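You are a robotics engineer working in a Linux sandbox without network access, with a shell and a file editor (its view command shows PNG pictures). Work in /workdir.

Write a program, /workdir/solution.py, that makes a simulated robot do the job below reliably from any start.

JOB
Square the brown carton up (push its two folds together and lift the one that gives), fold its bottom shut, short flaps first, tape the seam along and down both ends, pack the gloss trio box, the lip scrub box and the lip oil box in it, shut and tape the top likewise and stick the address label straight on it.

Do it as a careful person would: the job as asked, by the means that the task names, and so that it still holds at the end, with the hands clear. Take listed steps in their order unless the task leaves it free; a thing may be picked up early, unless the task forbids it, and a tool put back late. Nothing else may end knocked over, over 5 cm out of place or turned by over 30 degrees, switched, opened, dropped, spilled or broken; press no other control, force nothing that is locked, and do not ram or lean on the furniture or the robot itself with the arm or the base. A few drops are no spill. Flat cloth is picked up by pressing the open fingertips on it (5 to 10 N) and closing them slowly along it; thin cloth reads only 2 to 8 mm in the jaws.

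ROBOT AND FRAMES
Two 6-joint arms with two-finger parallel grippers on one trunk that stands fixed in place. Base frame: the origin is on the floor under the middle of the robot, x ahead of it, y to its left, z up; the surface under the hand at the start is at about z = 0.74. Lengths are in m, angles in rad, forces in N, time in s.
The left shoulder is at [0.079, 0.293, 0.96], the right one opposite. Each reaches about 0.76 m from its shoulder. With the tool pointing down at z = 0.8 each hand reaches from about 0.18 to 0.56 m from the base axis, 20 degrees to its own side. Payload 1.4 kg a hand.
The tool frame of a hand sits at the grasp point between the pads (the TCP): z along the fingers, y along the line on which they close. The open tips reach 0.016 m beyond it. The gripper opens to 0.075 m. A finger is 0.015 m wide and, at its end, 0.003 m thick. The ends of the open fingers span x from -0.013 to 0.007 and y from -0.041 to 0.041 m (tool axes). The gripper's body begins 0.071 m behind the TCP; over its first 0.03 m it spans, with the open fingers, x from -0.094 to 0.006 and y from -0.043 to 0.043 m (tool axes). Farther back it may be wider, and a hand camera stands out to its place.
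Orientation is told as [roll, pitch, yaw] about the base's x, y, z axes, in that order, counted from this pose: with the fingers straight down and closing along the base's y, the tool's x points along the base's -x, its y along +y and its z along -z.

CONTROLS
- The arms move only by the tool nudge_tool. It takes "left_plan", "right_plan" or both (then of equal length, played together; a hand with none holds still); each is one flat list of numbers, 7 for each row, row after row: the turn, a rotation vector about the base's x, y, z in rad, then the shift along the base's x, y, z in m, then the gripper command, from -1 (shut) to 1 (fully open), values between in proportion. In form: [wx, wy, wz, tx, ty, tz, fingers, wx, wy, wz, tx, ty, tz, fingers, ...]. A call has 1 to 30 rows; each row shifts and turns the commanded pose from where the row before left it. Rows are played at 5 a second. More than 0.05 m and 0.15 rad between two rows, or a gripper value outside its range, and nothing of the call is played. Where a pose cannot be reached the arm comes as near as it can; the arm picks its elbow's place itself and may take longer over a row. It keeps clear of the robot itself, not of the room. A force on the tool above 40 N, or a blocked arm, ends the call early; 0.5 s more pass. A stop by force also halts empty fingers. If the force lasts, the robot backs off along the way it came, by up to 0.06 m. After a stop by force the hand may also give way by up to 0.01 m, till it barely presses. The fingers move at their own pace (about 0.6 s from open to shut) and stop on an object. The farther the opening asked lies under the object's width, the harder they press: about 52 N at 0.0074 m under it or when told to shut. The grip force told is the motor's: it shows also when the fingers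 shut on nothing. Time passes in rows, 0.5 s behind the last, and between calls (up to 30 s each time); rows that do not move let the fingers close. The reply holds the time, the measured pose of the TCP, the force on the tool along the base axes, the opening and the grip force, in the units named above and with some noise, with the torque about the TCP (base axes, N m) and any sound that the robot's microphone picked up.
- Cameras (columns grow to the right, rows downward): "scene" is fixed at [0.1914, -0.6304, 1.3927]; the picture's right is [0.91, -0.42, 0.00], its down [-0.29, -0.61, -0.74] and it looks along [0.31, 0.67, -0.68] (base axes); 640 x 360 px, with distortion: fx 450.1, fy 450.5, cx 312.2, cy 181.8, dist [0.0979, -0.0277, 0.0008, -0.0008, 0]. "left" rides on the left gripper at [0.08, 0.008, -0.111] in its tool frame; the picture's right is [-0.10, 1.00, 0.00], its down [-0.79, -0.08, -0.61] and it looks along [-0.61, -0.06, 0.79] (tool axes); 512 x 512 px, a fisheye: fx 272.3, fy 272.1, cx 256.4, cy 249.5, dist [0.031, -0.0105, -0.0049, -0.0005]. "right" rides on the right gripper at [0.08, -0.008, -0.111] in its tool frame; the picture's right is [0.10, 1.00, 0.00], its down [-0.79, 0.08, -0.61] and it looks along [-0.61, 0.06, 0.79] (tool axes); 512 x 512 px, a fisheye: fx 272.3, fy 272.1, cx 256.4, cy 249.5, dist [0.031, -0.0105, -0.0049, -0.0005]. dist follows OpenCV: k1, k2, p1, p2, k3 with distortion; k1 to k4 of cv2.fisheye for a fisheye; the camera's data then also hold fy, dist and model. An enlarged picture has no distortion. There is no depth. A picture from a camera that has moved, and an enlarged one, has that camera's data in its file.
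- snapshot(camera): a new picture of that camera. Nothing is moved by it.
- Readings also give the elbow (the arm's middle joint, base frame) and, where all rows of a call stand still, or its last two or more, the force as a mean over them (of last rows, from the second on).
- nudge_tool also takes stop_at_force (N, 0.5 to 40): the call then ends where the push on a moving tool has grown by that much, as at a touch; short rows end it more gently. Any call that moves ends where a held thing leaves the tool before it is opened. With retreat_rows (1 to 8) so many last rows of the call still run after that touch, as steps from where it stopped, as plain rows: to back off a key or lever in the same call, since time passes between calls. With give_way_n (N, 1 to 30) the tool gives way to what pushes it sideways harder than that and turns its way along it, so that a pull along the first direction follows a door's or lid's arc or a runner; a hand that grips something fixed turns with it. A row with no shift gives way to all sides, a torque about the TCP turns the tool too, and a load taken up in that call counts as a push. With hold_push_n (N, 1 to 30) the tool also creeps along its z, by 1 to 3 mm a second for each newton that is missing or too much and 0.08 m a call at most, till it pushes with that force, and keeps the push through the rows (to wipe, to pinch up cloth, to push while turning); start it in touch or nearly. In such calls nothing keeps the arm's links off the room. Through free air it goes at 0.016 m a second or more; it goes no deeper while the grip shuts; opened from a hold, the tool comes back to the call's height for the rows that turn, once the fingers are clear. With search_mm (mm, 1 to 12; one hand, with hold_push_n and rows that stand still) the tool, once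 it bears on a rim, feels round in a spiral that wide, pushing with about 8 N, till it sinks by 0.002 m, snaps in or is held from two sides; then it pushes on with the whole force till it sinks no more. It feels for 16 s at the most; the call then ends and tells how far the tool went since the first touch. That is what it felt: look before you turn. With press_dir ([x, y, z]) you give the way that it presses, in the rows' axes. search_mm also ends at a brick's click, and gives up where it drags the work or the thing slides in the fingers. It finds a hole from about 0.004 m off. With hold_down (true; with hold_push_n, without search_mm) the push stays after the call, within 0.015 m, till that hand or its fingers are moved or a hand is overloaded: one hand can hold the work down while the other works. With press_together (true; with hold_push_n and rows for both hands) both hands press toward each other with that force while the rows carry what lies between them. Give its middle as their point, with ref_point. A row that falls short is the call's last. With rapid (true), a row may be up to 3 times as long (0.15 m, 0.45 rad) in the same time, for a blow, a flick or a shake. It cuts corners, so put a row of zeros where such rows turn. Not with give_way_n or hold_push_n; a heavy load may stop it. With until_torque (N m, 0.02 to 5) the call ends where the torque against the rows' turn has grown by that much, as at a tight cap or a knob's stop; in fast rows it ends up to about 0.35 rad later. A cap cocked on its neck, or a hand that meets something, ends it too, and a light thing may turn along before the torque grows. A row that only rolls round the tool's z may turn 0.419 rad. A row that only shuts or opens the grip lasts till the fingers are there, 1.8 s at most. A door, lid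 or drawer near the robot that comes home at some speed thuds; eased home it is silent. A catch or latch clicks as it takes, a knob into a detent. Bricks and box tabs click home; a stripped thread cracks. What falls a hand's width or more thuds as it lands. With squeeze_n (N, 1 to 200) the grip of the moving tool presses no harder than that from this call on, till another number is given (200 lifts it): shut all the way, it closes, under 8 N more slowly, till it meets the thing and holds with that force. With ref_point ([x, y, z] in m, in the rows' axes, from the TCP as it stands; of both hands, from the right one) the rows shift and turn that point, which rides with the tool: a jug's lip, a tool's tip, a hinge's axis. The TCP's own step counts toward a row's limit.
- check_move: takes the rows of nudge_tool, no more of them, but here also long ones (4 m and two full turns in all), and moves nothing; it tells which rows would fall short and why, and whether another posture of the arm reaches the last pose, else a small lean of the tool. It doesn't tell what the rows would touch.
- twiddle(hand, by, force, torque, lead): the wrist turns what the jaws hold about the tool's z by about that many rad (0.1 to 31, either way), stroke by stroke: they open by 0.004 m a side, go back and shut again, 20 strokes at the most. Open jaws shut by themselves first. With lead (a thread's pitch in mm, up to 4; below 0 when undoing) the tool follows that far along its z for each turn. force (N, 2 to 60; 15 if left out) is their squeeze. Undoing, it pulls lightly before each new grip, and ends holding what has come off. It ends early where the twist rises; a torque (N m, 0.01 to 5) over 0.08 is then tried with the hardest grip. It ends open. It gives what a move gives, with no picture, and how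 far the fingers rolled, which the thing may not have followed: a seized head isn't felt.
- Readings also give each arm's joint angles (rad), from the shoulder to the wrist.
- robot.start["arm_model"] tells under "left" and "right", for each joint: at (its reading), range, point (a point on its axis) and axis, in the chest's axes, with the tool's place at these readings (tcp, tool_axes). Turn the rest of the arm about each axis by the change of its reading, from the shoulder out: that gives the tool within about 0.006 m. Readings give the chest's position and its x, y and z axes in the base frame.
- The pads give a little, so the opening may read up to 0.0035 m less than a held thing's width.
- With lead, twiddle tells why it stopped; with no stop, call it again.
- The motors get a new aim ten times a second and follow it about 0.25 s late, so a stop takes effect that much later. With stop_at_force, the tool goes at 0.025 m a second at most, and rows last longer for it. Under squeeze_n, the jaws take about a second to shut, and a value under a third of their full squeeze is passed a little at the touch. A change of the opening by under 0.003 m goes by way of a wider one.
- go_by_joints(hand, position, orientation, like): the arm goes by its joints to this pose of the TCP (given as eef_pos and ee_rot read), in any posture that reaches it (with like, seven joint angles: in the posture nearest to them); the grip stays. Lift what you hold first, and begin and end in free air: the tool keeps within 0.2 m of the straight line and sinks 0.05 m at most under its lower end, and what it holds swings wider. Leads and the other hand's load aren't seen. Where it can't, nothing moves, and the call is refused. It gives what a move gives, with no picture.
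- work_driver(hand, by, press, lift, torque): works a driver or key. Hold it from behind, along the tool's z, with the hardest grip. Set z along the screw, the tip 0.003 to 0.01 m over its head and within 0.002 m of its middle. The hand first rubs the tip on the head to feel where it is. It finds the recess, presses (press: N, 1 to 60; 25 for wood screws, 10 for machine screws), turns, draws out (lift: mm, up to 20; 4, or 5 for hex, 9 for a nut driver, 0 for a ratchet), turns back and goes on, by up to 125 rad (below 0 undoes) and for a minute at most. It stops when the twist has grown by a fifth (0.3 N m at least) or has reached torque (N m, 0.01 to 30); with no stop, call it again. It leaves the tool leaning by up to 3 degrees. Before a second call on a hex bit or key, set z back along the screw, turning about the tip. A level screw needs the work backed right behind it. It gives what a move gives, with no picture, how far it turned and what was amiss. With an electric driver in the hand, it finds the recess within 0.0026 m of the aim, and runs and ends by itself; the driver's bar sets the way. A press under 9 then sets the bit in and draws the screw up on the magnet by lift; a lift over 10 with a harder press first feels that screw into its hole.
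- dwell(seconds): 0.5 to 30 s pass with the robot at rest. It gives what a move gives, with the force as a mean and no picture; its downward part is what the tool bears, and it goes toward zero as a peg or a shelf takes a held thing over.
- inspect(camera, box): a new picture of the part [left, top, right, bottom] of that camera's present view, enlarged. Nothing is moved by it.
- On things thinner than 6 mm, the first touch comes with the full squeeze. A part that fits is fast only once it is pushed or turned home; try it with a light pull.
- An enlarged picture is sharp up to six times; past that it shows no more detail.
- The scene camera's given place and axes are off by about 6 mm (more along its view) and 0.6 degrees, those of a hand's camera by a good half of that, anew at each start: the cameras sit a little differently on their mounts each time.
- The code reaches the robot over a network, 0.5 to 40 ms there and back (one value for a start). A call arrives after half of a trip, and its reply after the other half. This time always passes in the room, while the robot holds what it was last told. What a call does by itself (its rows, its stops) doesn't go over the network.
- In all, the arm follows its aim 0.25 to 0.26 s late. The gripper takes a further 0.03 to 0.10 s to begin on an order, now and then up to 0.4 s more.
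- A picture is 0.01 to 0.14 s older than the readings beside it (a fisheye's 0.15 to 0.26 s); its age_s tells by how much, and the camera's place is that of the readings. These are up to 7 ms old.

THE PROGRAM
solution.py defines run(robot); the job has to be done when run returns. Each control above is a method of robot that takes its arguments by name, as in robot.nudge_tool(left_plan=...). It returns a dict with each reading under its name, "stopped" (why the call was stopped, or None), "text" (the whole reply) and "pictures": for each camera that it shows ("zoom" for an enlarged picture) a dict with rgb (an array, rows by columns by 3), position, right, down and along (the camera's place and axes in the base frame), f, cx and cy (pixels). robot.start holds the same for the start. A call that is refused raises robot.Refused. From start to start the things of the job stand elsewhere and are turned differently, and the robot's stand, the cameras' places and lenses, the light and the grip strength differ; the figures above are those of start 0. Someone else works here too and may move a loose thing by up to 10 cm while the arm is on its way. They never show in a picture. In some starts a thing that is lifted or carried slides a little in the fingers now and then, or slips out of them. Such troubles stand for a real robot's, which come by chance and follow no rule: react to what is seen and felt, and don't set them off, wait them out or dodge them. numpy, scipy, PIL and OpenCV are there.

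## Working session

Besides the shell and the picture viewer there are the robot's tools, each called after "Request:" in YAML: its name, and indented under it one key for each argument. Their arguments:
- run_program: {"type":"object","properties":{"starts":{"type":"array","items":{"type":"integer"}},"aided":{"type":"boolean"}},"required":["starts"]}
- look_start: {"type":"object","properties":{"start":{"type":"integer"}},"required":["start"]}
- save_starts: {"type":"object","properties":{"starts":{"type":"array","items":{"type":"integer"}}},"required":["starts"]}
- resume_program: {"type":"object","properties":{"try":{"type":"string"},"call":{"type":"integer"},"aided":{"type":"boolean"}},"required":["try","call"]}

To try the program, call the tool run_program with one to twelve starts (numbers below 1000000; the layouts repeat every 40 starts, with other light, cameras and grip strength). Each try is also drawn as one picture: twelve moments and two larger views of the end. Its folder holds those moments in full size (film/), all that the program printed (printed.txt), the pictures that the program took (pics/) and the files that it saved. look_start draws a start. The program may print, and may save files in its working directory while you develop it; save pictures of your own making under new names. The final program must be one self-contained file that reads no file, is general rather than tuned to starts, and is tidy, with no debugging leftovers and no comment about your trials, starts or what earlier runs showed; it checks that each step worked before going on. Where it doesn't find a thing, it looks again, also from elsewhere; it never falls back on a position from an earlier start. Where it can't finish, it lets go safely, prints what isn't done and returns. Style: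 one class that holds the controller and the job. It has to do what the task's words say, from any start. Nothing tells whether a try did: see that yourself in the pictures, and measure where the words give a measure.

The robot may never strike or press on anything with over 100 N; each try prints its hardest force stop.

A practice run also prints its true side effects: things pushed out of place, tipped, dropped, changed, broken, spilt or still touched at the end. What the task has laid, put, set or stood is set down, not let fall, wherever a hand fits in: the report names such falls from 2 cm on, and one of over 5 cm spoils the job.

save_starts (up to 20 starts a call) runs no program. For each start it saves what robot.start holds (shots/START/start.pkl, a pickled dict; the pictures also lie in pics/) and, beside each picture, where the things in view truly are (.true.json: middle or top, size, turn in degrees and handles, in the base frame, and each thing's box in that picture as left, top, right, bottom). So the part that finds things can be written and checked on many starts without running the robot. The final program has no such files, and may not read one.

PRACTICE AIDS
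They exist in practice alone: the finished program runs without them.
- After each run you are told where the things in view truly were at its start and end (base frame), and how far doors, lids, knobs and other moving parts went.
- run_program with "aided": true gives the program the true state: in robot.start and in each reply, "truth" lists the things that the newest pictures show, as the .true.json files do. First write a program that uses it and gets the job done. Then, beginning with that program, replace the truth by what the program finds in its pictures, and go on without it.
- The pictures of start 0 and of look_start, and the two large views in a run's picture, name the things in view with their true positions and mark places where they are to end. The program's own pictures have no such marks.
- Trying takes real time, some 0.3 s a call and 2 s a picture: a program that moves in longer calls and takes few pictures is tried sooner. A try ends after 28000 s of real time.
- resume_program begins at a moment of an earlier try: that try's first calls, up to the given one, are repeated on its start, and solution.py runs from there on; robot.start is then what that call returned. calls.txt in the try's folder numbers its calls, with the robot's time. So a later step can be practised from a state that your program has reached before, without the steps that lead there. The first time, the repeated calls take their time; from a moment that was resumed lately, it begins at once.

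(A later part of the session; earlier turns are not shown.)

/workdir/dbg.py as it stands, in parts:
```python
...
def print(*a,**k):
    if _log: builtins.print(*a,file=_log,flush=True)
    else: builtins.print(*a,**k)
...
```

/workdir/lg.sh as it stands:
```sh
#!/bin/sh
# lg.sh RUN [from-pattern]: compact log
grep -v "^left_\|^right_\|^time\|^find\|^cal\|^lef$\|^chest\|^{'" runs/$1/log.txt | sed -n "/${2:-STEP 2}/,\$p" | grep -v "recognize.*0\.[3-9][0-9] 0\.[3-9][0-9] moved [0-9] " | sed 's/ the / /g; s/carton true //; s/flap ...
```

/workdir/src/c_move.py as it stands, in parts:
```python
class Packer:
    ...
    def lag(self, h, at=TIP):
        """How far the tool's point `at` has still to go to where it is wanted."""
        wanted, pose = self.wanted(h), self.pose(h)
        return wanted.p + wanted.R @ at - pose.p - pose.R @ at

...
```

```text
truly, at the end (base frame, m): brown carton middle [0.392, -0.124, 0.792], turned 155.0 degrees; address label middle [0.435, -0.015, 0.845], turned -115.0 degrees; brown carton right top flap middle [0.361, -0.019, 0.839], turned to 89.9 degrees (shut 90.0, open 0.0); red tape gun middle [0.487, -0.535, 0.769], turned 8.0 degrees; brown carton back top flap middle [0.443, -0.012, 0.843], turned to 90.2 degrees (shut 90.0, open 0.0); brown carton right wall middle [0.324, -0.002, 0.792], turned to 89.4 degrees (shut 90.0, open 0.0); brown carton back wall middle [0.46, 0.025, 0.792], turned to 90.6 degrees (shut 90.0, open 0.0); brown carton front top flap middle [0.409, -0.087, 0.843], turned to 90.1 degrees (shut 90.0, open 0.0); label feeder middle [0.616, 0.168, 0.777], turned -86.0 degrees; brown carton left top flap middle [0.49, -0.08, 0.839], turned to 89.9 degrees (shut 90.0, open 0.0); brown carton front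 bottom flap middle [0.409, -0.087, 0.742], turned to 90.0 degrees (shut 90.0, open 0.0)
truly, parts that move: brown carton left bottom flap turns from 90 (shut) to 0 (open) degrees: 0 at the start, 0 to 136.5 on the way, 89.7 at the end; brown carton front bottom flap turns from 90 (shut) to 0 (open) degrees: 0 at the start, -0.1 to 90.3 on the way, 90 at the end; brown carton left wall turns from 90 (shut) to 0 (open) degrees: 2 at the start, 2 to 135 on the way, 89.4 at the end; brown carton back bottom flap turns from 90 (shut) to 0 (open) degrees: 0 at the start, 0 to 90.3 on the way, 90 at the end; brown carton back wall turns from 90 (shut) to 0 (open) degrees: 178 at the start, 45 to 178 on the way, 90.6 at the end; brown carton left top flap turns from 90 (shut) to 0 (open) degrees: 0 at the start, -0.6 to 133.1 on the way, 89.9 at the end; brown carton front top flap turns from 90 (shut) to 0 (open) degrees: 0 at the start, -1.9 to 90.3 on the way, 90.1 at the end; brown carton back top flap turns from 90 (shut) to 0 (open) degrees: 0 at the start, -2.2 to 90.3 on the way, 90.2 at the end
The tape has gaps.
Trying to fold the top's long flaps: a move was stopped (stopped in row 3 (right hand): the arm was blocked (hand on something outside); the commanded pose is now the measured one).

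start 88: the program ran to its end; ended at 2018 s after 876 calls; force stops 0; side effects: none; picture: runs/053_start88/film.png
truly, at the start (base frame, m): brown carton middle [0.407, -0.22, 0.742], turned -120.0 degrees; gloss trio box middle [0.462, 0.332, 0.753], turned -105.0 degrees; brown carton inside top [0.369, -0.198, 0.823], turned -120.0 degrees; lip scrub box middle [0.434, 0.039, 0.76], turned -53.0 degrees; lip oil box middle [0.261, 0.144, 0.756], turned 89.0 degrees; address label middle [0.542, 0.126, 0.815], turned -80.0 degrees; brown carton left bottom flap middle [0.346, -0.15, 0.748], turned to 0.0 degrees (shut 90.0, open 0.0); brown carton front bottom flap middle [0.328, -0.175, 0.742], turned to 0.0 degrees (shut 90.0, open 0.0); brown carton left wall middle [0.422, -0.193, 0.748], turned to 2.0 degrees (shut 90.0, open 0.0); brown carton back bottom flap middle [0.249, -0.314, 0.751], turned to 0.0 degrees (shut 90.0, open 0.0); brown carton back wall middle [0.329, -0.359, 0.751], turned to 178.0 degrees (shut 90.0, open 0.0); brown carton left top flap middle [0.498, -0.237, 0.748], turned to 0.0 degrees (shut 90.0, open 0.0); brown carton front top flap middle [0.487, -0.265, 0.742], turned to 0.0 degrees (shut 90.0, open 0.0); brown carton right bottom flap middle [0.238, -0.342, 0.745], turned to -0.0 degrees (shut 90.0, open 0.0); brown carton right wall middle [0.314, -0.385, 0.745], turned to 2.0 degrees (shut 90.0, open 0.0); brown carton back top flap middle [0.408, -0.404, 0.751], turned to 0.0 degrees (shut 90.0, open 0.0)
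truly, at the end (base frame, m): brown carton middle [0.358, -0.179, 0.792], turned 146.0 degrees; address label middle [0.418, -0.08, 0.845], turned -123.0 degrees; red tape gun middle [0.416, -0.551, 0.769], turned 16.0 degrees; brown carton front top flap middle [0.381, -0.145, 0.843], turned to 90.1 degrees (shut 90.0, open 0.0); brown carton left top flap middle [0.461, -0.15, 0.839], turned to 89.9 degrees (shut 90.0, open 0.0); label feeder middle [0.568, 0.131, 0.777], turned -80.0 degrees; brown carton left wall middle [0.495, -0.173, 0.792], turned to 88.7 degrees (shut 90.0, open 0.0); brown carton right top flap middle [0.344, -0.069, 0.839], turned to 89.9 degrees (shut 90.0, open 0.0); brown carton right wall middle [0.31, -0.047, 0.792], turned to 88.7 degrees (shut 90.0, open 0.0); brown carton back top flap middle [0.424, -0.075, 0.843], turned to 90.2 degrees (shut 90.0, open 0.0); brown carton back wall middle [0.447, -0.041, 0.792], turned to 91.3 degrees (shut 90.0, open 0.0)
truly, parts that move: brown carton left bottom flap turns from 90 (shut) to 0 (open) degrees: 0 at the start, 0 to 138 on the way, 89.7 at the end; brown carton front bottom flap turns from 90 (shut) to 0 (open) degrees: 0 at the start, 0 to 90.3 on the way, 90 at the end; brown carton left wall turns from 90 (shut) to 0 (open) degrees: 2 at the start, 2 to 135 on the way, 88.7 at the end; brown carton back bottom flap turns from 90 (shut) to 0 (open) degrees: 0 at the start, 0 to 90.3 on the way, 90 at the end; brown carton back wall turns from 90 (shut) to 0 (open) degrees: 178 at the start, 45 to 178 on the way, 91.3 at the end; brown carton left top flap turns from 90 (shut) to 0 (open) degrees: 0 at the start, -0.4 to 141.3 on the way, 89.9 at the end; brown carton front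 top flap turns from 90 (shut) to 0 (open) degrees: 0 at the start, -2.4 to 90.3 on the way, 90.1 at the end; brown carton right bottom flap turns from 90 (shut) to 0 (open) degrees: -0 at the start, -0 to 140.2 on the way, 89.7 at the end
The tape has gaps.
Trying to fold the top's short flaps: the short flaps do not stay down.

start 90: the program ran to its end; ended at 780 s after 361 calls; force stops 0; side effects: tape gun is still touched; tape gun does not stay where it was left; picture: runs/053_start90/film.png
truly, at the start (base frame, m): brown carton middle [0.389, -0.069, 0.742], turned -89.0 degrees; gloss trio box middle [0.301, 0.168, 0.753], turned -110.0 degrees; brown carton inside top [0.345, -0.07, 0.823], turned -89.0 degrees; lip scrub box middle [0.567, 0.395, 0.76], turned 128.0 degrees; lip oil box middle [0.407, 0.194, 0.756], turned -104.0 degrees; address label middle [0.583, 0.23, 0.815], turned -104.0 degrees; brown carton left bottom flap middle [0.301, -0.04, 0.748], turned to 0.0 degrees (shut 90.0, open 0.0); brown carton front bottom flap middle [0.298, -0.071, 0.742], turned to 0.0 degrees (shut 90.0, open 0.0); brown carton left wall middle [0.389, -0.039, 0.748], turned to 2.0 degrees (shut 90.0, open 0.0); brown carton back bottom flap middle [0.301, -0.23, 0.751], turned to 0.0 degrees (shut 90.0, open 0.0); brown carton left top flap middle [0.476, -0.037, 0.748], turned to 0.0 degrees (shut 90.0, open 0.0); brown carton back wall middle [0.392, -0.229, 0.751], turned to 178.0 degrees (shut 90.0, open 0.0); brown carton right bottom flap middle [0.306, -0.261, 0.745], turned to -0.0 degrees (shut 90.0, open 0.0); brown carton front top flap middle [0.481, -0.067, 0.742], turned to 0.0 degrees (shut 90.0, open 0.0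); brown carton right wall middle [0.393, -0.259, 0.745], turned to 2.0 degrees (shut 90.0, open 0.0); label feeder middle [0.608, 0.224, 0.777], turned -104.0 degrees
truly, at the end (base frame, m): brown carton middle [0.364, -0.102, 0.871], turned -35.0 degrees; gloss trio box middle [0.328, 0.266, 0.753], turned -7.0 degrees; brown carton inside top [0.411, -0.034, 0.916], turned -35.0 degrees; lip scrub box middle [0.567, 0.395, 0.76], turned 128.0 degrees; lip oil box middle [0.349, 0.356, 0.756], turned 11.0 degrees; address label middle [0.583, 0.23, 0.815], turned -104.0 degrees; red tape gun middle [0.436, -0.497, 0.818], turned 40.0 degrees; brown carton left wall middle [0.321, 0.028, 0.871], turned to 87.7 degrees (shut 90.0, open 0.0); brown carton left bottom flap middle [0.354, 0.003, 0.918], turned to 90.0 degrees (shut 90.0, open 0.0); brown carton back bottom flap middle [0.439, -0.004, 0.922], turned to 90.3 degrees (shut 90.0, open 0.0); brown carton back wall middle [0.462, 0.029, 0.871], turned to 92.3 degrees (shut 90.0, open 0.0); brown carton left top flap middle [0.322, 0.027, 0.784], turned to 1.0 degrees (shut 90.0, open 0.0); brown carton front bottom flap middle [0.387, -0.068, 0.922], turned to 90.2 degrees (shut 90.0, open 0.0); pink t-shirt middle [0.435, -0.916, 0.781]; brown carton back top flap middle [0.46, 0.026, 0.78], turned to 4.6 degrees (shut 90.0, open 0.0); label feeder middle [0.608, 0.224, 0.777], turned -104.0 degrees
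truly, parts that move: brown carton left bottom flap turns from 90 (shut) to 0 (open) degrees: 0 at the start, 0 to 134.6 on the way, 90 at the end; brown carton front bottom flap turns from 90 (shut) to 0 (open) degrees: 0 at the start, -0.8 to 90.3 on the way, 90.2 at the end; brown carton left wall turns from 90 (shut) to 0 (open) degrees: 2 at the start, 2 to 135 on the way, 87.7 at the end; brown carton back bottom flap turns from 90 (shut) to 0 (open) degrees: 0 at the start, -0.1 to 90.3 on the way, 90.3 at the end; brown carton left top flap turns from 90 (shut) to 0 (open) degrees: 0 at the start, 0 to 1.7 on the way, 1 at the end; brown carton back wall turns from 90 (shut) to 0 (open) degrees: 178 at the start, 45 to 178 on the way, 92.3 at the end; brown carton right bottom flap turns from 90 (shut) to 0 (open) degrees: -0 at the start, -0 to 137.7 on the way, 90 at the end; brown carton front top flap turns from 90 (shut) to 0 (open) degrees: 0 at the start, 0 to 5.3 on the way, 2.1 at the end
Trying to square the carton up: the carton does not stay square.
Trying to tape the bottom: a move was stopped (out of reach).
Not done: tape the bottom; turn the carton over; pack the gloss trio box; pack the lip scrub box; pack the lip oil box; fold the top's short flaps; fold the top's long flaps; tape the top; put the tape gun back; stick the label on

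start 91: the program ran to its end; ended at 2546 s after 1175 calls; force stops 0; side effects: none; picture: runs/053_start91/film.png
truly, at the start (base frame, m): gloss trio box middle [0.366, -0.014, 0.753], turned -43.0 degrees; brown carton inside top [0.431, -0.224, 0.823], turned -119.0 degrees; lip scrub box middle [0.389, 0.259, 0.76], turned 33.0 degrees; lip oil box middle [0.551, 0.024, 0.756], turned 43.0 degrees; address label middle [0.634, 0.184, 0.815], turned -109.0 degrees; brown carton left bottom flap middle [0.408, -0.177, 0.748], turned to 0.0 degrees (shut 90.0, open 0.0); brown carton front bottom flap middle [0.39, -0.201, 0.742], turned to 0.0 degrees (shut 90.0, open 0.0); brown carton back bottom flap middle [0.313, -0.342, 0.751], turned to 0.0 degrees (shut 90.0, open 0.0); brown carton left wall middle [0.484, -0.219, 0.748], turned to 2.0 degrees (shut 90.0, open 0.0); brown carton right bottom flap middle [0.302, -0.37, 0.745], turned to -0.0 degrees (shut 90.0, open 0.0); brown carton back wall middle [0.393, -0.385, 0.751], turned to 178.0 degrees (shut 90.0, open 0.0); brown carton right wall middle [0.379, -0.412, 0.745], turned to 2.0 degrees (shut 90.0, open 0.0); brown carton left top flap middle [0.561, -0.261, 0.748], turned to 0.0 degrees (shut 90.0, open 0.0); brown carton front top flap middle [0.55, -0.289, 0.742], turned to 0.0 degrees (shut 90.0, open 0.0); brown carton back top flap middle [0.473, -0.429, 0.751], turned to 0.0 degrees (shut 90.0, open 0.0); brown carton right top flap middle [0.456, -0.454, 0.745], turned to -0.0 degrees (shut 90.0, open 0.0)
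truly, at the end (base frame, m): brown carton middle [0.397, -0.113, 0.792], turned 147.0 degrees; address label middle [0.452, -0.014, 0.845], turned -124.0 degrees; brown carton right top flap middle [0.382, -0.004, 0.839], turned to 90.0 degrees (shut 90.0, open 0.0); brown carton right wall middle [0.348, 0.018, 0.792], turned to 89.1 degrees (shut 90.0, open 0.0); red tape gun middle [0.48, -0.556, 0.769], turned -9.0 degrees; brown carton back top flap middle [0.463, -0.009, 0.843], turned to 90.3 degrees (shut 90.0, open 0.0); brown carton back wall middle [0.486, 0.025, 0.792], turned to 90.9 degrees (shut 90.0, open 0.0); brown carton front top flap middle [0.42, -0.079, 0.843], turned to 90.2 degrees (shut 90.0, open 0.0); brown carton left top flap middle [0.501, -0.084, 0.839], turned to 90.0 degrees (shut 90.0, open 0.0); label feeder middle [0.659, 0.176, 0.777], turned -109.0 degrees; brown carton left wall middle [0.535, -0.106, 0.792], turned to 89.1 degrees (shut 90.0, open 0.0); brown carton front bottom flap middle [0.42, -0.079, 0.742], turned to 90.0 degrees (shut 90.0, open 0.0)
truly, parts that move: brown carton left bottom flap turns from 90 (shut) to 0 (open) degrees: 0 at the start, 0 to 139.3 on the way, 89.7 at the end; brown carton front bottom flap turns from 90 (shut) to 0 (open) degrees: 0 at the start, -0.6 to 90.3 on the way, 90 at the end; brown carton back bottom flap turns from 90 (shut) to 0 (open) degrees: 0 at the start, -2.3 to 90.3 on the way, 90 at the end; brown carton left wall turns from 90 (shut) to 0 (open) degrees: 2 at the start, 2 to 131.5 on the way, 89.1 at the end; brown carton right bottom flap turns from 90 (shut) to 0 (open) degrees: -0 at the start, -0 to 140.1 on the way, 89.7 at the end; brown carton back wall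 turns from 90 (shut) to 0 (open) degrees: 178 at the start, 48.5 to 178 on the way, 90.9 at the end; brown carton right wall turns from 90 (shut) to 0 (open) degrees: 2 at the start, 2 to 131.5 on the way, 89.1 at the end; brown carton left top flap turns from 90 (shut) to 0 (open) degrees: 0 at the start, -0.4 to 136.9 on the way, 90 at the end
Trying to make room: the gloss trio box is not in the jaws.
Trying to tape the bottom: a move was stopped (stopped in row 3 (left hand): the arm was blocked (hand on something outside); the commanded pose is now the measured one).
Trying to fold the top's long flaps: a move was stopped (stopped in row 3 (right hand): the arm was blocked (hand on something outside); the commanded pose is now the measured one).
The tape has gaps.

start 92: the program ran to its end; ended at 490 s after 221 calls; force stops 0; side effects: none; picture: runs/053_start92/film.png
truly, at the start (base frame, m): gloss trio box middle [0.253, -0.016, 0.753], turned -151.0 degrees; brown carton inside top [0.426, -0.106, 0.823], turned -125.0 degrees; lip scrub box middle [0.378, 0.294, 0.76], turned 49.0 degrees; lip oil box middle [0.533, 0.29, 0.756], turned 59.0 degrees; address label middle [0.537, 0.074, 0.815], turned -78.0 degrees; brown carton back bottom flap middle [0.296, -0.21, 0.751], turned to 0.0 degrees (shut 90.0, open 0.0); brown carton front bottom flap middle [0.388, -0.079, 0.742], turned to 0.0 degrees (shut 90.0, open 0.0); brown carton left bottom flap middle [0.408, -0.056, 0.748], turned to 0.0 degrees (shut 90.0, open 0.0); brown carton right bottom flap middle [0.282, -0.237, 0.745], turned to -0.0 degrees (shut 90.0, open 0.0); brown carton back wall middle [0.371, -0.262, 0.751], turned to 178.0 degrees (shut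 90.0, open 0.0); brown carton left wall middle [0.48, -0.106, 0.748], turned to 2.0 degrees (shut 90.0, open 0.0); brown carton right wall middle [0.354, -0.287, 0.745], turned to 2.0 degrees (shut 90.0, open 0.0); brown carton back top flap middle [0.446, -0.314, 0.751], turned to 0.0 degrees (shut 90.0, open 0.0); brown carton front top flap middle [0.538, -0.183, 0.742], turned to 0.0 degrees (shut 90.0, open 0.0); brown carton left top flap middle [0.552, -0.156, 0.748], turned to 0.0 degrees (shut 90.0, open 0.0); brown carton right top flap middle [0.426, -0.337, 0.745], turned to -0.0 degrees (shut 90.0, open 0.0)
truly, at the end (base frame, m): brown carton middle [0.366, -0.149, 0.742], turned -101.0 degrees; gloss trio box middle [0.334, 0.2, 0.753], turned 179.0 degrees; lip scrub box middle [0.378, 0.294, 0.76], turned 49.0 degrees; lip oil box middle [0.533, 0.29, 0.756], turned 59.0 degrees; address label middle [0.537, 0.074, 0.815], turned -78.0 degrees; brown carton right wall middle [0.342, -0.27, 0.823], turned to 81.9 degrees (shut 90.0, open 0.0); brown carton right bottom flap middle [0.256, -0.252, 0.822], turned to -0.0 degrees (shut 90.0, open 0.0); brown carton right top flap middle [0.427, -0.287, 0.822], turned to -0.0 degrees (shut 90.0, open 0.0); brown carton back wall middle [0.361, -0.171, 0.904], turned to 98.1 degrees (shut 90.0, open 0.0); brown carton back bottom flap middle [0.272, -0.153, 0.904], turned to 0.0 degrees (shut 90.0, open 0.0); brown carton back top flap middle [0.451, -0.189, 0.905], turned to -0.9 degrees (shut 90.0, open 0.0); red tape gun middle [0.406, -0.567, 0.769], turned 6.0 degrees; brown carton left bottom flap middle [0.3, -0.033, 0.823], turned to -0.0 degrees (shut 90.0, open 0.0); brown carton left wall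 middle [0.386, -0.05, 0.823], turned to 81.9 degrees (shut 90.0, open 0.0); brown carton front bottom flap middle [0.276, -0.131, 0.742], turned to 1.0 degrees (shut 90.0, open 0.0); label feeder middle [0.563, 0.08, 0.777], turned -78.0 degrees
truly, parts that move: brown carton back bottom flap turns from 90 (shut) to 0 (open) degrees: 0 at the start, 0 to 0 on the way, 0 at the end; brown carton front bottom flap turns from 90 (shut) to 0 (open) degrees: 0 at the start, 0 to 1.6 on the way, 1 at the end; brown carton left bottom flap turns from 90 (shut) to 0 (open) degrees: 0 at the start, 0 to 0 on the way, -0 at the end; brown carton right bottom flap turns from 90 (shut) to 0 (open) degrees: -0 at the start, -0 to -0 on the way, -0 at the end; brown carton back wall turns from 90 (shut) to 0 (open) degrees: 178 at the start, 45 to 178 on the way, 98.1 at the end; brown carton left wall turns from 90 (shut) to 0 (open) degrees: 2 at the start, 2 to 135 on the way, 81.9 at the end; brown carton right wall turns from 90 (shut) to 0 (open) degrees: 2 at the start, 2 to 135 on the way, 81.9 at the end; brown carton back top flap turns from 90 (shut) to 0 (open) degrees: 0 at the start, -3.4 to 0 on the way, -0.9 at the end
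Trying to square the carton up: the carton does not stay square.
Trying to square the carton up: the carton does not stay square.
Trying to square the carton up: the carton does not stay square.
Not done: square the carton up; stand the carton bottom up; fold the bottom's short flaps; fold the bottom's long flaps; tape the bottom; turn the carton over; pack the gloss trio box; pack the lip scrub box; pack the lip oil box; fold the top's short flaps; fold the top's long flaps; tape the top; put the tape gun back; stick the label on

start 94: the program ran to its end; ended at 1183 s after 490 calls; force stops 0; side effects: tape gun is still touched; tape gun does not stay where it was left; picture: runs/053_start94/film.png
truly, at the start (base frame, m): gloss trio box middle [0.375, 0.044, 0.753], turned 27.0 degrees; brown carton inside top [0.484, -0.18, 0.823], turned -121.0 degrees; lip scrub box middle [0.483, 0.262, 0.76], turned 103.0 degrees; lip oil box middle [0.364, 0.238, 0.756], turned -40.0 degrees; address label middle [0.628, 0.11, 0.815], turned -94.0 degrees; brown carton front bottom flap middle [0.444, -0.156, 0.742], turned to 0.0 degrees (shut 90.0, open 0.0); brown carton left bottom flap middle [0.462, -0.132, 0.748], turned to 0.0 degrees (shut 90.0, open 0.0); brown carton back bottom flap middle [0.363, -0.294, 0.751], turned to 0.0 degrees (shut 90.0, open 0.0); brown carton right bottom flap middle [0.351, -0.321, 0.745], turned to -0.0 degrees (shut 90.0, open 0.0); brown carton left wall middle [0.538, -0.176, 0.748], turned to 2.0 degrees (shut 90.0, open 0.0); brown carton back wall middle [0.441, -0.34, 0.751], turned to 178.0 degrees (shut 90.0, open 0.0); brown carton right wall middle [0.426, -0.366, 0.745], turned to 2.0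 degrees (shut 90.0, open 0.0); brown carton left top flap middle [0.613, -0.221, 0.748], turned to 0.0 degrees (shut 90.0, open 0.0); brown carton front top flap middle [0.601, -0.249, 0.742], turned to 0.0 degrees (shut 90.0, open 0.0); brown carton back top flap middle [0.52, -0.386, 0.751], turned to 0.0 degrees (shut 90.0, open 0.0); brown carton right top flap middle [0.501, -0.41, 0.745], turned to -0.0 degrees (shut 90.0, open 0.0)
truly, at the end (base frame, m): brown carton middle [0.424, -0.064, 0.871], turned -24.0 degrees; gloss trio box middle [0.373, 0.341, 0.753], turned 7.0 degrees; brown carton inside top [0.458, 0.011, 0.916], turned -24.0 degrees; lip scrub box middle [0.483, 0.262, 0.76], turned 103.0 degrees; lip oil box middle [0.364, 0.238, 0.756], turned -40.0 degrees; address label middle [0.628, 0.11, 0.815], turned -94.0 degrees; red tape gun middle [0.399, -0.526, 0.805], turned 34.0 degrees; brown carton left wall middle [0.357, 0.057, 0.871], turned to 89.5 degrees (shut 90.0, open 0.0); brown carton left bottom flap middle [0.393, 0.04, 0.918], turned to 90.0 degrees (shut 90.0, open 0.0); brown carton back bottom flap middle [0.476, 0.048, 0.922], turned to 90.2 degrees (shut 90.0, open 0.0); brown carton back wall middle [0.493, 0.085, 0.871], turned to 90.5 degrees (shut 90.0, open 0.0); brown carton left top flap middle [0.357, 0.057, 0.784], turned to 0.8 degrees (shut 90.0, open 0.0); brown carton front bottom flap middle [0.441, -0.027, 0.922], turned to 90.2 degrees (shut 90.0, open 0.0); brown carton back top flap middle [0.492, 0.084, 0.78], turned to 2.0 degrees (shut 90.0, open 0.0); brown carton right bottom flap middle [0.523, -0.019, 0.918], turned to 90.0 degrees (shut 90.0, open 0.0); brown carton right wall middle [0.56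, -0.035, 0.871], turned to 89.5 degrees (shut 90.0, open 0.0)
truly, parts that move: brown carton front bottom flap turns from 90 (shut) to 0 (open) degrees: 0 at the start, -1.7 to 90.3 on the way, 90.2 at the end; brown carton left bottom flap turns from 90 (shut) to 0 (open) degrees: 0 at the start, 0 to 135.4 on the way, 90 at the end; brown carton back bottom flap turns from 90 (shut) to 0 (open) degrees: 0 at the start, -15 to 90.3 on the way, 90.2 at the end; brown carton right bottom flap turns from 90 (shut) to 0 (open) degrees: -0 at the start, -0 to 143.7 on the way, 90 at the end; brown carton left wall turns from 90 (shut) to 0 (open) degrees: 2 at the start, 2 to 135 on the way, 89.5 at the end; brown carton back wall turns from 90 (shut) to 0 (open) degrees: 178 at the start, 45 to 178 on the way, 90.5 at the end; brown carton right wall turns from 90 (shut) to 0 (open) degrees: 2 at the start, 2 to 135 on the way, 89.5 at the end; brown carton left top flap turns from 90 (shut) to 0 (open) degrees: 0 at the start, 0 to 2 on the way, 0.8 at the end
Trying to square the carton up: the carton does not stay square.
Trying to fold the bottom's short flaps: a short flap does not go down.
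Trying to fold the bottom's long flaps: the long flaps spring back too far.
Trying to tape the bottom: a move was stopped (out of reach).
Not done: tape the bottom; turn the carton over; pack the gloss trio box; pack the lip scrub box; pack the lip oil box; fold the top's short flaps; fold the top's long flaps; tape the top; put the tape gun back; stick the label on

start 97: the program ran to its end; ended at 390 s after 249 calls; force stops 0; side effects: none; picture: runs/053_start97/film.png
truly, at the start (base frame, m): gloss trio box middle [0.454, 0.128, 0.753], turned -91.0 degrees; brown carton inside top [0.489, -0.166, 0.823], turned -109.0 degrees; lip scrub box middle [0.618, 0.225, 0.76], turned -46.0 degrees; lip oil box middle [0.463, 0.256, 0.756], turned -45.0 degrees; address label middle [0.686, 0.094, 0.815], turned -85.0 degrees; brown carton left bottom flap middle [0.458, -0.124, 0.748], turned to 0.0 degrees (shut 90.0, open 0.0); brown carton front bottom flap middle [0.444, -0.151, 0.742], turned to 0.0 degrees (shut 90.0, open 0.0); brown carton back bottom flap middle [0.394, -0.302, 0.751], turned to 0.0 degrees (shut 90.0, open 0.0); brown carton right bottom flap middle [0.388, -0.332, 0.745], turned to -0.0 degrees (shut 90.0, open 0.0); brown carton left wall middle [0.541, -0.151, 0.748], turned to 2.0 degrees (shut 90.0, open 0.0); brown carton back wall middle [0.48, -0.332, 0.751], turned to 178.0 degrees (shut 90.0, open 0.0); brown carton right wall middle [0.47, -0.36, 0.745], turned to 2.0 degrees (shut 90.0, open 0.0); brown carton left top flap middle [0.623, -0.179, 0.748], turned to 0.0 degrees (shut 90.0, open 0.0); brown carton front top flap middle [0.618, -0.209, 0.742], turned to 0.0 degrees (shut 90.0, open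 0.0); brown carton back top flap middle [0.567, -0.361, 0.751], turned to 0.0 degrees (shut 90.0, open 0.0); brown carton right top flap middle [0.553, -0.388, 0.745], turned to -0.0 degrees (shut 90.0, open 0.0)
truly, at the end (base frame, m): brown carton middle [0.531, -0.18, 0.742], turned -109.0 degrees; gloss trio box middle [0.454, 0.128, 0.753], turned -91.0 degrees; brown carton inside top [0.489, -0.166, 0.823], turned -109.0 degrees; lip scrub box middle [0.618, 0.225, 0.76], turned -46.0 degrees; lip oil box middle [0.463, 0.256, 0.756], turned -45.0 degrees; address label middle [0.686, 0.094, 0.815], turned -85.0 degrees; brown carton right bottom flap middle [0.388, -0.332, 0.745], turned to -0.0 degrees (shut 90.0, open 0.0); brown carton back bottom flap middle [0.394, -0.302, 0.751], turned to 0.0 degrees (shut 90.0, open 0.0); brown carton right wall middle [0.47, -0.36, 0.745], turned to 2.0 degrees (shut 90.0, open 0.0); brown carton back wall middle [0.48, -0.332, 0.751], turned to 178.0 degrees (shut 90.0, open 0.0); brown carton right top flap middle [0.553, -0.388, 0.745], turned to -0.0 degrees (shut 90.0, open 0.0); red tape gun middle [0.52, -0.57, 0.769], turned 12.0 degrees; brown carton back top flap middle [0.567, -0.361, 0.751], turned to 0.0 degrees (shut 90.0, open 0.0); brown carton front bottom flap middle [0.444, -0.151, 0.742], turned to 0.0 degrees (shut 90.0, open 0.0); brown carton left bottom flap middle [0.458, -0.124, 0.748], turned to 0.0 degrees (shut 90.0, open 0.0); brown carton left wall middle [0.541, -0.151, 0.748], turned to 2.0 degrees (shut 90.0, open 0.0)
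truly, parts that move: brown carton left bottom flap turns from 90 (shut) to 0 (open) degrees: 0 at the start, 0 to 0 on the way, 0 at the end; brown carton front bottom flap turns from 90 (shut) to 0 (open) degrees: 0 at the start, 0 to 0 on the way, 0 at the end; brown carton back bottom flap turns from 90 (shut) to 0 (open) degrees: 0 at the start, 0 to 0 on the way, 0 at the end; brown carton right bottom flap turns from 90 (shut) to 0 (open) degrees: -0 at the start, -0 to -0 on the way, -0 at the end; brown carton left wall turns from 90 (shut) to 0 (open) degrees: 2 at the start, 2 to 2 on the way, 2 at the end; brown carton back wall turns from 90 (shut) to 0 (open) degrees: 178 at the start, 178 to 178 on the way, 178 at the end; brown carton right wall turns from 90 (shut) to 0 (open) degrees: 2 at the start, 2 to 2 on the way, 2 at the end; brown carton left top flap turns from 90 (shut) to 0 (open) degrees: 0 at the start, 0 to 0 on the way, 0 at the end
Trying to find the things: the flat carton is not seen well enough to gauge the arms.
Trying to find the things: the flat carton is not seen well enough to gauge the arms.
Trying to find the things: the flat carton is not seen well enough to gauge the arms.
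Not done: find the things; make room; square the carton up; stand the carton bottom up; fold the bottom's short flaps; fold the bottom's long flaps; tape the bottom; turn the carton over; pack the gloss trio box; pack the lip scrub box; pack the lip oil box; fold the top's short flaps; fold the top's long flaps; tape the top; put the tape gun back; stick the label on
```

```bash
cd /workdir && cp -r src src_ctx9a && for n in 80 85; do echo "== $n"; ./lg.sh 053_start$n "STEP 4" 200; done; grep -h "^END" runs/053_*/log.txt
```

```text
== 80
S4 178 t368
  #43 386,-12,871 u0,-100,0 skew 2 84,80,0,0/0,0,0,0 | guess off 2,1,-1 0,0,1 | fit 0.68/1 err 5,3,-1 0,0,0 1 0,0,-3,1 fold_short_flaps:1645
S5 216 t465
  #45 417,-36,871 u85,-53,0 skew 2 84,80,0,0/0,0,0,0 | guess off 3,-4,-1 0,0,0 | fit 0.60/1 err 4,0,-1 0,0,0 -1 0,0,-2,1 place_carton:1548
  #49 473,58,871 u85,-53,0 skew 2 86,88,1,50/0,0,5,2 | guess off -52,-93,-1 0,0,0 | fit 0.56/26 err 2,1,-1 0,0,0 -1 -1,-5,81,1 fold_long_flaps:1653
     (truth used)
TROUBLE long spring back too far ['fold_long_flaps:1655']
  #51 473,58,871 u85,-53,0 skew 2 86,88,1,50/0,0,5,2 | guess off 0,0,0 0,0,0 | fit 0.58/6 err 7,0,-1 0,0,0 -1 0,0,-3,1 work:1921
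  #53 459,36,871 u83,-55,0 skew 2 86,89,1,53/0,0,4,4 | guess off 21,22,-1 1,-1,1 | fit 0.49/1 err 3,-4,-1 1,-1,2 -0 -3,0,43,30 fold_long_flaps:1653
     (truth used)
TROUBLE long spring back too far ['fold_long_flaps:1655']
  #55 460,38,871 u85,-53,0 skew 2 86,89,1,53/0,0,4,4 | guess off -1,-2,0 0,0,-2 | fit 0.58/6 err 6,-2,-1 0,0,0 -1 0,2,-3,0 work:1921
  #59 435,-7,871 u87,-50,0 skew 2 86,89,1,53/1,0,3,7 | guess off 32,43,-1 0,0,-2 | fit 0.55/2 err 6,-2,-1 0,0,0 -0 -1,3,50,1 fold_long_flaps:1653
     (truth used)
TROUBLE long spring back too far ['fold_long_flaps:1655']
  #61 435,-7,871 u87,-49,0 skew 2 86,89,1,53/1,0,3,7 | guess off 0,0,0 0,0,0 | fit 0.60/6 err 2,1,-1 0,0,-1 -1 2,2,-2,-41 work:1921
     (truth used)
END call 361 t790
== 85
S4 198 t412
  #45 386,-14,871 u1,-100,0 skew 4 0,0,0,1/0,1,0,1 | guess off 4,4,-1 0,0,0 | fit 0.59/1 err 6,0,-1 0,0,0 -0 -1,-1,-4,1 place_carton:1548
  #47 393,-17,871 u-2,-100,0 skew 1 84,85,-1,1/0,1,0,1 | guess off -1,2,-1 0,0,2 | fit 0.63/1 err 3,-1,-1 0,0,0 0 0,0,-3,1 fold_short_flaps:1645
S5 252 t539
  #49 417,-86,871 u85,-53,0 skew 2 84,85,-1,0/0,1,1,1 | guess off 3,-4,-1 0,0,0 | fit 0.59/1 err 5,0,-1 0,0,0 -1 -1,0,-4,1 place_carton:1548
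  #53 340,-271,832 u93,-36,0 skew -2 0,1,4,1/86,89,0,-1 | guess off 82,184,39 33,-16,-10 | fit 0.39/50 err 17,46,39 34,-13,0 5 83,83,47,37 fold_long_flaps:1653
     (truth used)
TROUBLE long spring back too far ['fold_long_flaps:1655']
  #57 340,-271,832 u93,-36,0 skew -2 0,1,4,1/86,89,0,-1 | guess off 0,0,0 0,0,0 | fit 0.53/12 err 27,40,62 0,0,0 0 90,87,91,97 work:1921
     (truth used)
TROUBLE carton is not seen clearly ['fold_long_flaps:1651', 'place_carton:1548', 'see_carton:2048', 'see_carton:1198']
  #67 342,-265,833 u93,-36,0 skew -2 0,1,2,1/86,89,0,-1 | guess off -3,-3,37 36,-14,0 | fit 0.44/60 err 38,32,37 37,-14,0 -15 87,88,62,41 work:1921
     (truth used)
TROUBLE right camera cannot be brought near enough ['fold_long_flaps:1651', 'place_carton:1548', 'see_carton:2048', 'see_carton:1188', 'look:2038', 'look:973', 'view_ways:967']
  #78 360,-225,824 u93,-37,0 skew -2 0,1,2,-1/85,89,50,-1 | guess off -40,-123,46 84,-33,1 | fit 0.39/90 err -9,-302,46 89,-16,18 4 88,76,14,77 work:1921
     (truth used)
END call 408 t1108
END call 361 t790 real 1137
END call 1003 t2260 real 2608
END call 421 t908 real 1201
END call 866 t1910 real 2212
END call 408 t1108 real 1647
END call 973 t2178 real 2495
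END call 876 t2018 real 2312
END call 361 t780 real 1034
END call 1175 t2546 real 2861
END call 221 t490 real 811
END call 490 t1184 real 1706
END call 249 t390 real 541
```

```bash
cd /workdir && grep "fold_pair" runs/053_start80/moves.txt | sed -n 1,200p | awk '/fold_long/' | cut -c1-230 | sed 's/fold_pair:\([0-9]*\)<fold_long_flaps:[0-9]*/\1/; s/ q[-0-9,]*//g' | head -32
```

```text
231 t500 1587 r:357,-138,991 lag-1,0,-1 F5,-1,1 w0 lbf=80 rbf=84 lw=88 rw=88 bw=92
232 t505 1588 l:482,71,905 lag-2,-1,3 F0,1,1 w0 bw=92 lbf=80 rbf=84 lw=88 rw=88
233 t507 1592 r:369,-117,991 lag0,0,-1 F-5,-2,-2 w0 l:468,51,906 lag-1,-1,3 F8,-1,1 w0 bw=92 lbf=80 rbf=84 lw=88 rw=88
234 t508 1597 r:377,-106,981 lag1,2,9 F-7,-6,2 w0 l:463,45,907 lag4,4,2 F8,5,-1 w0 fbf=12 bw=91 lbf=80 rbf=84 lw=89 rw=89
235 t510 1597 r:385,-97,978 lag4,10,4 F-8,-10,6 w0 l:465,49,906 lag2,0,2 F6,5,-3 w0 fbf=21 bw=90 lbf=81 rbf=84 btf=3 lw=90 rw=90
236 t512 1597 r:392,-86,976 lag4,10,-1 F-7,-11,10 w0 l:471,58,906 lag-5,-9,3 F6,6,-2 w0 fbf=22 bw=90 lbf=82 rbf=84 btf=11 lw=90 rw=90
237 t513 1597 r:400,-75,974 lag1,6,-8 F-8,-12,12 w0 l:478,66,903 lag-12,-18,6 F2,9,-2 w0 fbf=24 bw=90 lbf=82 rbf=85 btf=17 lw=90 rw=90 ftf=-4
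238 t514 1597 r:402,-68,969 lag1,4,-12 F-5,-13,19 w0 l:482,69,903 lag-16,-21,6 F-1,10,-4 w0 fbf=28 bw=89 lbf=83 rbf=86 btf=18 lw=91 rw=91 ftf=-3
239 t515 1597 r:400,-59,931 lag5,-2,19 F0,-5,10 w0 l:477,52,911 lag-11,-3,-3 F-1,4,-3 w0 fbf=90 bw=92 lbf=90 rbf=90 lw=88 btf=5 rw=88 ftf=4
240 t516 1597 r:402,-58,931 lag4,-2,7 F0,-4,12 w0 l:478,54,910 lag-12,-5,-2 F-1,3,0 w0 fbf=90 bw=92 lbf=90 rbf=90 lw=88 btf=7 rw=88
242 t524 1607 r:366,-124,1011 lag-11,-15,-23 F4,2,2 w0 l:479,70,907 lag1,0,1 F-7,1,-1 w0 bw=92 fbf=52 lbf=89 rbf=86 btf=5 lw=88 rw=88
243 t526 1611 r:365,-124,931 lag-10,-15,-22 F1,0,1 w0 l:481,70,986 lag-1,0,2 F-9,2,-3 w0 fbf=52 bw=92 rbf=86 lbf=89 rw=88 lw=88 btf=5
246 t529 1592 l:471,52,986 lag-4,-2,2 F8,-2,2 w0 r:370,-118,912 lag-1,1,-2 F-4,-2,-1 w0 fbf=52 bw=92 rbf=86 lbf=89 rw=88 lw=88
247 t531 1597 l:457,38,978 lag4,-3,11 F11,4,5 w0 r:375,-116,914 lag-5,-1,-4 F-7,-7,0 w0 bbf=11 fbf=51 bw=92 rbf=86 lbf=89 rw=88 lw=88 btf=5
248 t533 1597 l:461,34,970 lag-10,-20,13 F10,7,5 w0 r:374,-116,913 lag-5,-1,-4 F-5,-7,1 w0 bbf=14 fbf=51 bw=92 rbf=86 lbf=88 ftf=5 rw=88 lw=88 btf=5
249 t534 1597 l:466,29,964 lag-21,-24,14 F11,8,6 w0 r:373,-116,913 lag-4,-1,-3 F-3,-8,3 w0 bbf=14 fbf=51 bw=92 rbf=86 lbf=88 ftf=5 rw=88 lw=88 btf=5
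250 t535 1597 l:462,19,967 lag-21,-20,4 F11,10,7 w0 r:363,-119,904 lag7,2,6 F-4,-10,2 w0 bbf=14 fbf=51 bw=92 rbf=86 lbf=88 ftf=7 rw=88 lw=88 btf=5
251 t536 1597 l:459,15,961 lag-21,-20,3 F12,10,8 w0 r:359,-124,901 lag11,7,10 F-8,-10,2 w0 bbf=14 fbf=51 bw=92 rbf=86 lbf=88 ftf=14 rw=88 lw=88 btf=5
252 t537 1597 l:447,-3,953 lag-13,-6,0 F9,8,3 w0 r:348,-135,887 lag23,19,24 F-8,-10,-2 w0 bw=92 fbf=51 lbf=89 rbf=86 btf=5 rw=88 lw=88
253 t538 1597 l:447,-5,932 lag-14,-7,8 F7,11,7 w0 r:341,-138,881 lag30,22,30 F-2,-7,0 w0 bw=92 fbf=50 lbf=89 btf=5 ftf=11 rbf=85 lw=88 rw=88
255 t546 1607 l:445,21,1032 lag37,51,-46 F-7,0,-1 w0 r:355,-137,914 lag1,-2,-4 F4,2,-1 w0 fbf=50 bw=92 lbf=88 rbf=86 ftf=5 lw=88 rw=88 btf=5
278 t615 1587 r:414,-44,990 lag0,-1,0 F5,2,2 w0 fbf=50 lbf=88 rbf=86 lw=88 rw=88 bw=92
279 t621 1588 l:539,164,907 lag2,-1,3 F2,1,2 w0 bw=92 fbf=50 lbf=88 btf=5 rbf=86 lw=88 rw=88
280 t623 1592 r:427,-25,989 lag1,1,1 F-5,-4,-2 w0 l:528,143,908 lag-1,-1,3 F8,1,1 w0 bw=92 fbf=50 lbf=88 rbf=86 btf=5 lw=88 rw=88
281 t624 1597 r:435,-7,972 lag1,-3,17 F-4,-3,-1 w0 l:508,116,914 lag20,27,-4 F8,1,-1 w0 fbf=50 bw=92 lbf=88 rbf=86 btf=5 lw=88 rw=88
282 t626 1597 r:450,8,965 lag0,3,15 F-6,-4,-1 w0 l:501,123,913 lag27,20,-3 F1,-1,-1 w0 fbf=64 bw=92 rbf=87 lbf=89 btf=5 lw=88 rw=88
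283 t628 1597 r:458,22,947 lag4,7,13 F-5,-4,1 w0 l:517,125,917 lag11,17,-8 F-2,-1,-2 w0 fbf=79 bw=92 rbf=89 lbf=89 rw=88 lw=88 btf=8
284 t630 1597 r:462,29,934 lag3,5,3 F-1,-2,5 w0 l:522,138,911 lag5,5,-1 F3,0,0 w0 fbf=90 bw=92 rbf=90 lbf=90 rw=88 lw=88 btf=10
286 t637 1607 r:421,-35,1009 lag-7,-10,-20 F6,3,1 w0 l:537,163,908 lag3,0,2 F-9,-2,-1 w0 fbf=52 bw=92 lbf=89 rbf=87 btf=5 lw=88 rw=88
287 t639 1611 r:424,-29,945 lag-11,-16,-36 F0,0,5 w0 l:538,164,988 lag2,0,2 F-11,-2,-4 w0 fbf=59 lbf=89 rbf=86 bw=92 lw=88 rw=88
292 t645 1592 l:527,144,987 lag0,-2,3 F9,1,3 w0 r:435,-22,928 lag-8,-2,-18 F-4,-4,12 w0 fbf=90 rbf=90 lbf=90 bw=92 rw=88 lw=88
293 t647 1597 l:497,116,966 lag24,14,24 F10,2,1 w0 r:445,-13,929 lag-18,-11,-20 F-4,-2,7 w0 fbf=90 rbf=90 lbf=90 bw=92 rw=88 lw=88 ftf=4 btf=7
```

```bash
cd /workdir && cat > fp.py <<'E'
import sys,re,glob
run=sys.argv[1]; kind=sys.argv[2]
for d in sorted(glob.glob(f'runs/{run}_start*')):
    if len(sys.argv)>3 and d.split('start')[1] not in sys.argv[3].split(','): continue
    rows=[l for l in open(d+'/moves.txt') if f'fold_{kind}_flaps' in l and 'fold_pair' in l or l.startswith('STEP')]
    out=[];last=None;step=0
    for l in rows:
        if l.startswith('STEP'): step=int(l.split()[1]); last=None; continue
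        hs=re.findall(r'([lr]):(\S+) lag(\S+) F(\S+)',l)
        ang=dict(re.findall(r'(\w+)=(-?\d+)',l)); e='b' if step<8 else 't'
        ln=l.split()[2].split('<')[0]
        if len(hs)<2: continue
        import numpy as np
        v=lambda s: np.array(list(map(float,s.split(','))))
        key=(step,hs[0][0])
        if key!=last: out.append(f"\n {d[-2:]} S{step}{hs[0][0]} sh{ang.get('l'+e+'f','?')},{ang.get('r'+e+'f','?')} w{ang.get('bw','?')}:"); last=key
        a=(ang.get('f'+e+'f','0'),ang.get('b'+e+'f','0')) if kind=='long' else (ang.get('l'+e+'f','0'),ang.get('r'+e+'f','0'))
        out.append(f" {a[0]}/{a[1]}")
    print(''.join(out),end='')
print()
E
python3 fp.py 053 long
```

```text
 80 S5r sh80,84 w92: 0/0 12/0 21/0 22/0 24/0 28/0 90/0 90/0 52/0 52/0
 80 S5l sh89,86 w92: 52/0 51/11 51/14 51/14 51/14 51/14 51/0 50/0 50/0
 80 S5r sh88,86 w92: 50/0 50/0 64/0 79/0 90/0 52/0 59/0
 80 S5l sh90,90 w92: 90/0 90/0 90/4 90/4 90/4 90/0
 80 S5r sh89,86 w92: 53/0 53/0 57/0 74/0 82/0 53/0 57/0
 80 S5l sh90,90 w92: 90/0 90/0 90/5 90/5 90/0 90/0
 81 S5r sh84,83 w92: 0/0 12/0 28/0 52/0 80/0 90/0 52/0 52/0
 81 S5l sh88,86 w91: 51/0 51/10 51/14 51/12 51/11 51/0 51/0 50/0
 81 S5r sh89,86 w92: 50/0 50/0 59/0 76/0 90/0 53/0 53/0
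 81 S5l sh89,86 w92: 53/0 52/13 52/32 52/55 52/82 52/88 52/50
 81 S12r sh84,81 w92: 0/0 8/0 23/0 27/0 49/0 76/0 82/0 47/0 47/0
 81 S12l sh88,86 w91: 47/0 46/14 46/29 46/50 46/76 46/79 46/45
 82 S5r sh85,85 w92: 0/0 13/0 34/0 57/0 87/0 90/0 52/0 52/0
 82 S5l sh89,87 w92: 52/0 52/10 52/15 52/37 52/61 52/83 52/88 52/50
 84 S5r sh83,92 w92: 0/-8 12/-6 26/-6 44/-5 74/-5 90/-5 52/-5 52/-5
 84 S5l sh88,86 w92: 51/-5 51/15 51/18 51/19 51/24 51/40 51/59 51/76 41/49
 84 S12r sh82,80 w90: 0/0 14/0 18/0 19/0 20/0 22/0 24/0 28/0 80/0 90/0 51/0 51/0
 84 S12l sh88,87 w90: 51/0 51/14 51/29 51/53 51/70 51/78 51/44
 85 S5r sh85,84 w92: 0/0 13/0 30/0 52/0 79/0 90/0 52/0 52/0
 85 S5l sh89,86 w92: 52/0 51/10 51/12 51/12 51/5 51/5 51/0 51/0
 87 S5r sh82,86 w92: 0/0 13/0 30/0 54/0 82/0 90/0 52/0 52/0
 87 S5l sh88,86 w91: 51/0 51/14 51/28 51/56 51/80 51/89 51/50
 87 S12r sh80,79 w92: 0/0 0/0 0/0 0/0 0/0 0/0 0/0 0/0 6/0 0/0 8/0 15/0 16/0 16/0 17/0 18/0 19/0 21/0 23/0 26/0 65/0 88/0 50/0 50/0
 87 S12l sh87,87 w90: 50/0 50/17 50/35 50/52 50/74 50/84 50/48
 88 S5r sh83,84 w92: 0/0 14/0 33/0 56/0 84/0 90/0 52/0 52/0
 88 S5l sh88,86 w92: 52/0 51/13 51/28 51/52 51/75 51/80 51/46
 88 S12r sh86,81 w92: 0/0 12/0 27/0 47/0 69/0 86/0 49/0 49/0
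 88 S12l sh88,86 w92: 49/0 49/14 49/29 49/56 49/80 49/46
 90 S5r sh81,83 w92: 0/0 13/0 21/0 23/0 26/0 78/0 90/0 52/0 52/0
 90 S5l sh89,85 w92: 52/0 50/14 50/27 50/43 50/68 50/88 50/50
 91 S5r sh84,84 w92: 0/0 12/0 31/0 52/0 81/0 90/0 52/0 52/0
 91 S5l sh89,86 w92: 52/0 52/10 52/14 52/31 51/48 51/79 51/87 51/49
 91 S12r sh83,82 w92: 0/0 4/0 6/0 6/0 4/0 0/0 0/0 0/0 11/0 0/0 11/0 19/0 22/0 25/0 56/0 90/0 90/0 52/0 52/0
 91 S12l sh88,87 w91: 52/0 52/14 52/34 52/54 52/79 52/87 52/49
 94 S5r sh82,87 w92: 0/0 12/0 25/0 46/0 71/0 90/0 52/0 52/0
 94 S5l sh88,87 w90: 52/0 51/5 51/8 51/8 51/0 51/0 51/0 51/0 50/0
 94 S5r sh86,89 w88: 50/0 50/0 66/0 82/0 90/0 53/0 53/0
 94 S5l sh86,88 w89: 53/0 53/12 52/28 52/50 52/73 52/85 52/49
```

```bash
cd /workdir; grep "sink_short" runs/053_start82/moves.txt | cut -c1-230 | sed 's/sink_short_flaps:\([0-9]*\)<fold_short_flaps:[0-9]*/\1/; s/ [lrb]w=[0-9]*//g' | head -16
```

```text
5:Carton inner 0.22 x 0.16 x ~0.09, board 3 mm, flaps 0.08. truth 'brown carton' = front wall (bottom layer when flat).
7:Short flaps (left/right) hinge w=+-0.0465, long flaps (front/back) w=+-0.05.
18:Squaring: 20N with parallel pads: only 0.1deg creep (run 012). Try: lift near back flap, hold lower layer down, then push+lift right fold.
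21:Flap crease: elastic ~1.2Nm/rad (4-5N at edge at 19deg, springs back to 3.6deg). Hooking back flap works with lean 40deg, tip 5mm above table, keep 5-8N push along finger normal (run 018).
24:Walls spring back ~62deg (92->30, 117->52): must over-fold to ~152. Opens at 15-20N. Base.save()/states.pkl restores my controller state on resume_program; s.mem for own data.
236 t503 arrive:919<sink_short_flaps:1627 l:393,102,992 lag1,0,0 F-5,3,-2 w0 q-26,12,91,59,116,62 lbf=51 rbf=50
237 t507 arrive:919<sink_short_flaps:1627 r:391,-124,993 lag1,0,-1 F-4,-2,-3 w0 q22,10,92,59,62,-65 lbf=51 rbf=50
238 t509 1631 l:395,70,977 lag-1,0,-2 F1,1,2 w0 q-30,14,91,53,115,58 r:392,-92,975 lag0,1,-1 F0,-2,2 w0 q27,13,93,53,64,-60 rbf=50 lbf=51
239 t511 1631 l:392,58,961 lag2,-3,4 F1,2,4 w0 q-32,16,92,50,114,55 r:391,-79,962 lag1,2,3 F1,-2,3 w0 q29,15,94,50,66,-57 lbf=61 rbf=60
240 t513 1631 l:392,51,944 lag2,-7,9 F2,2,4 w0 q-33,18,94,48,113,54 r:391,-72,946 lag1,7,6 F0,-2,5 w0 q30,16,96,48,66,-56 lbf=81 rbf=78
241 t514 1631 l:389,47,929 lag4,-7,8 F1,2,5 w0 q-34,19,96,45,112,53 r:389,-70,929 lag3,8,8 F2,-3,6 w0 q31,17,99,44,68,-55 lbf=97 rbf=96
242 t516 1631 l:391,40,918 lag3,2,2 F1,-1,5 w0 q-34,19,99,40,114,54 r:389,-62,918 lag4,-1,3 F0,0,5 w0 q31,18,101,40,65,-55 lbf=106 rbf=106
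243 t518 1631 l:391,44,905 lag3,4,1 F0,-2,4 w0 q-34,19,102,36,114,55 r:390,-66,905 lag2,-2,1 F0,3,6 w0 q30,18,104,37,65,-56 lbf=117 rbf=117
244 t519 1631 l:391,52,894 lag3,1,2 F1,-3,4 w0 q-33,19,104,35,114,55 r:391,-75,893 lag2,1,4 F1,2,4 w0 q29,18,107,34,66,-57 lbf=128 rbf=130
245 t520 1631 l:395,62,887 lag-1,0,0 F3,-5,1 w0 q-31,19,106,33,114,56 r:393,-84,886 lag-1,1,0 F2,5,3 w0 q28,18,108,33,65,-58 lbf=139 rbf=140
247 t535 1636 l:398,120,1000 lag-3,3,-3 F5,-3,2 w0 q-22,10,91,60,118,66 r:393,-142,998 lag-2,-2,-1 F4,1,0 w0 q19,9,92,61,62,-68 rbf=85 lbf=85
```

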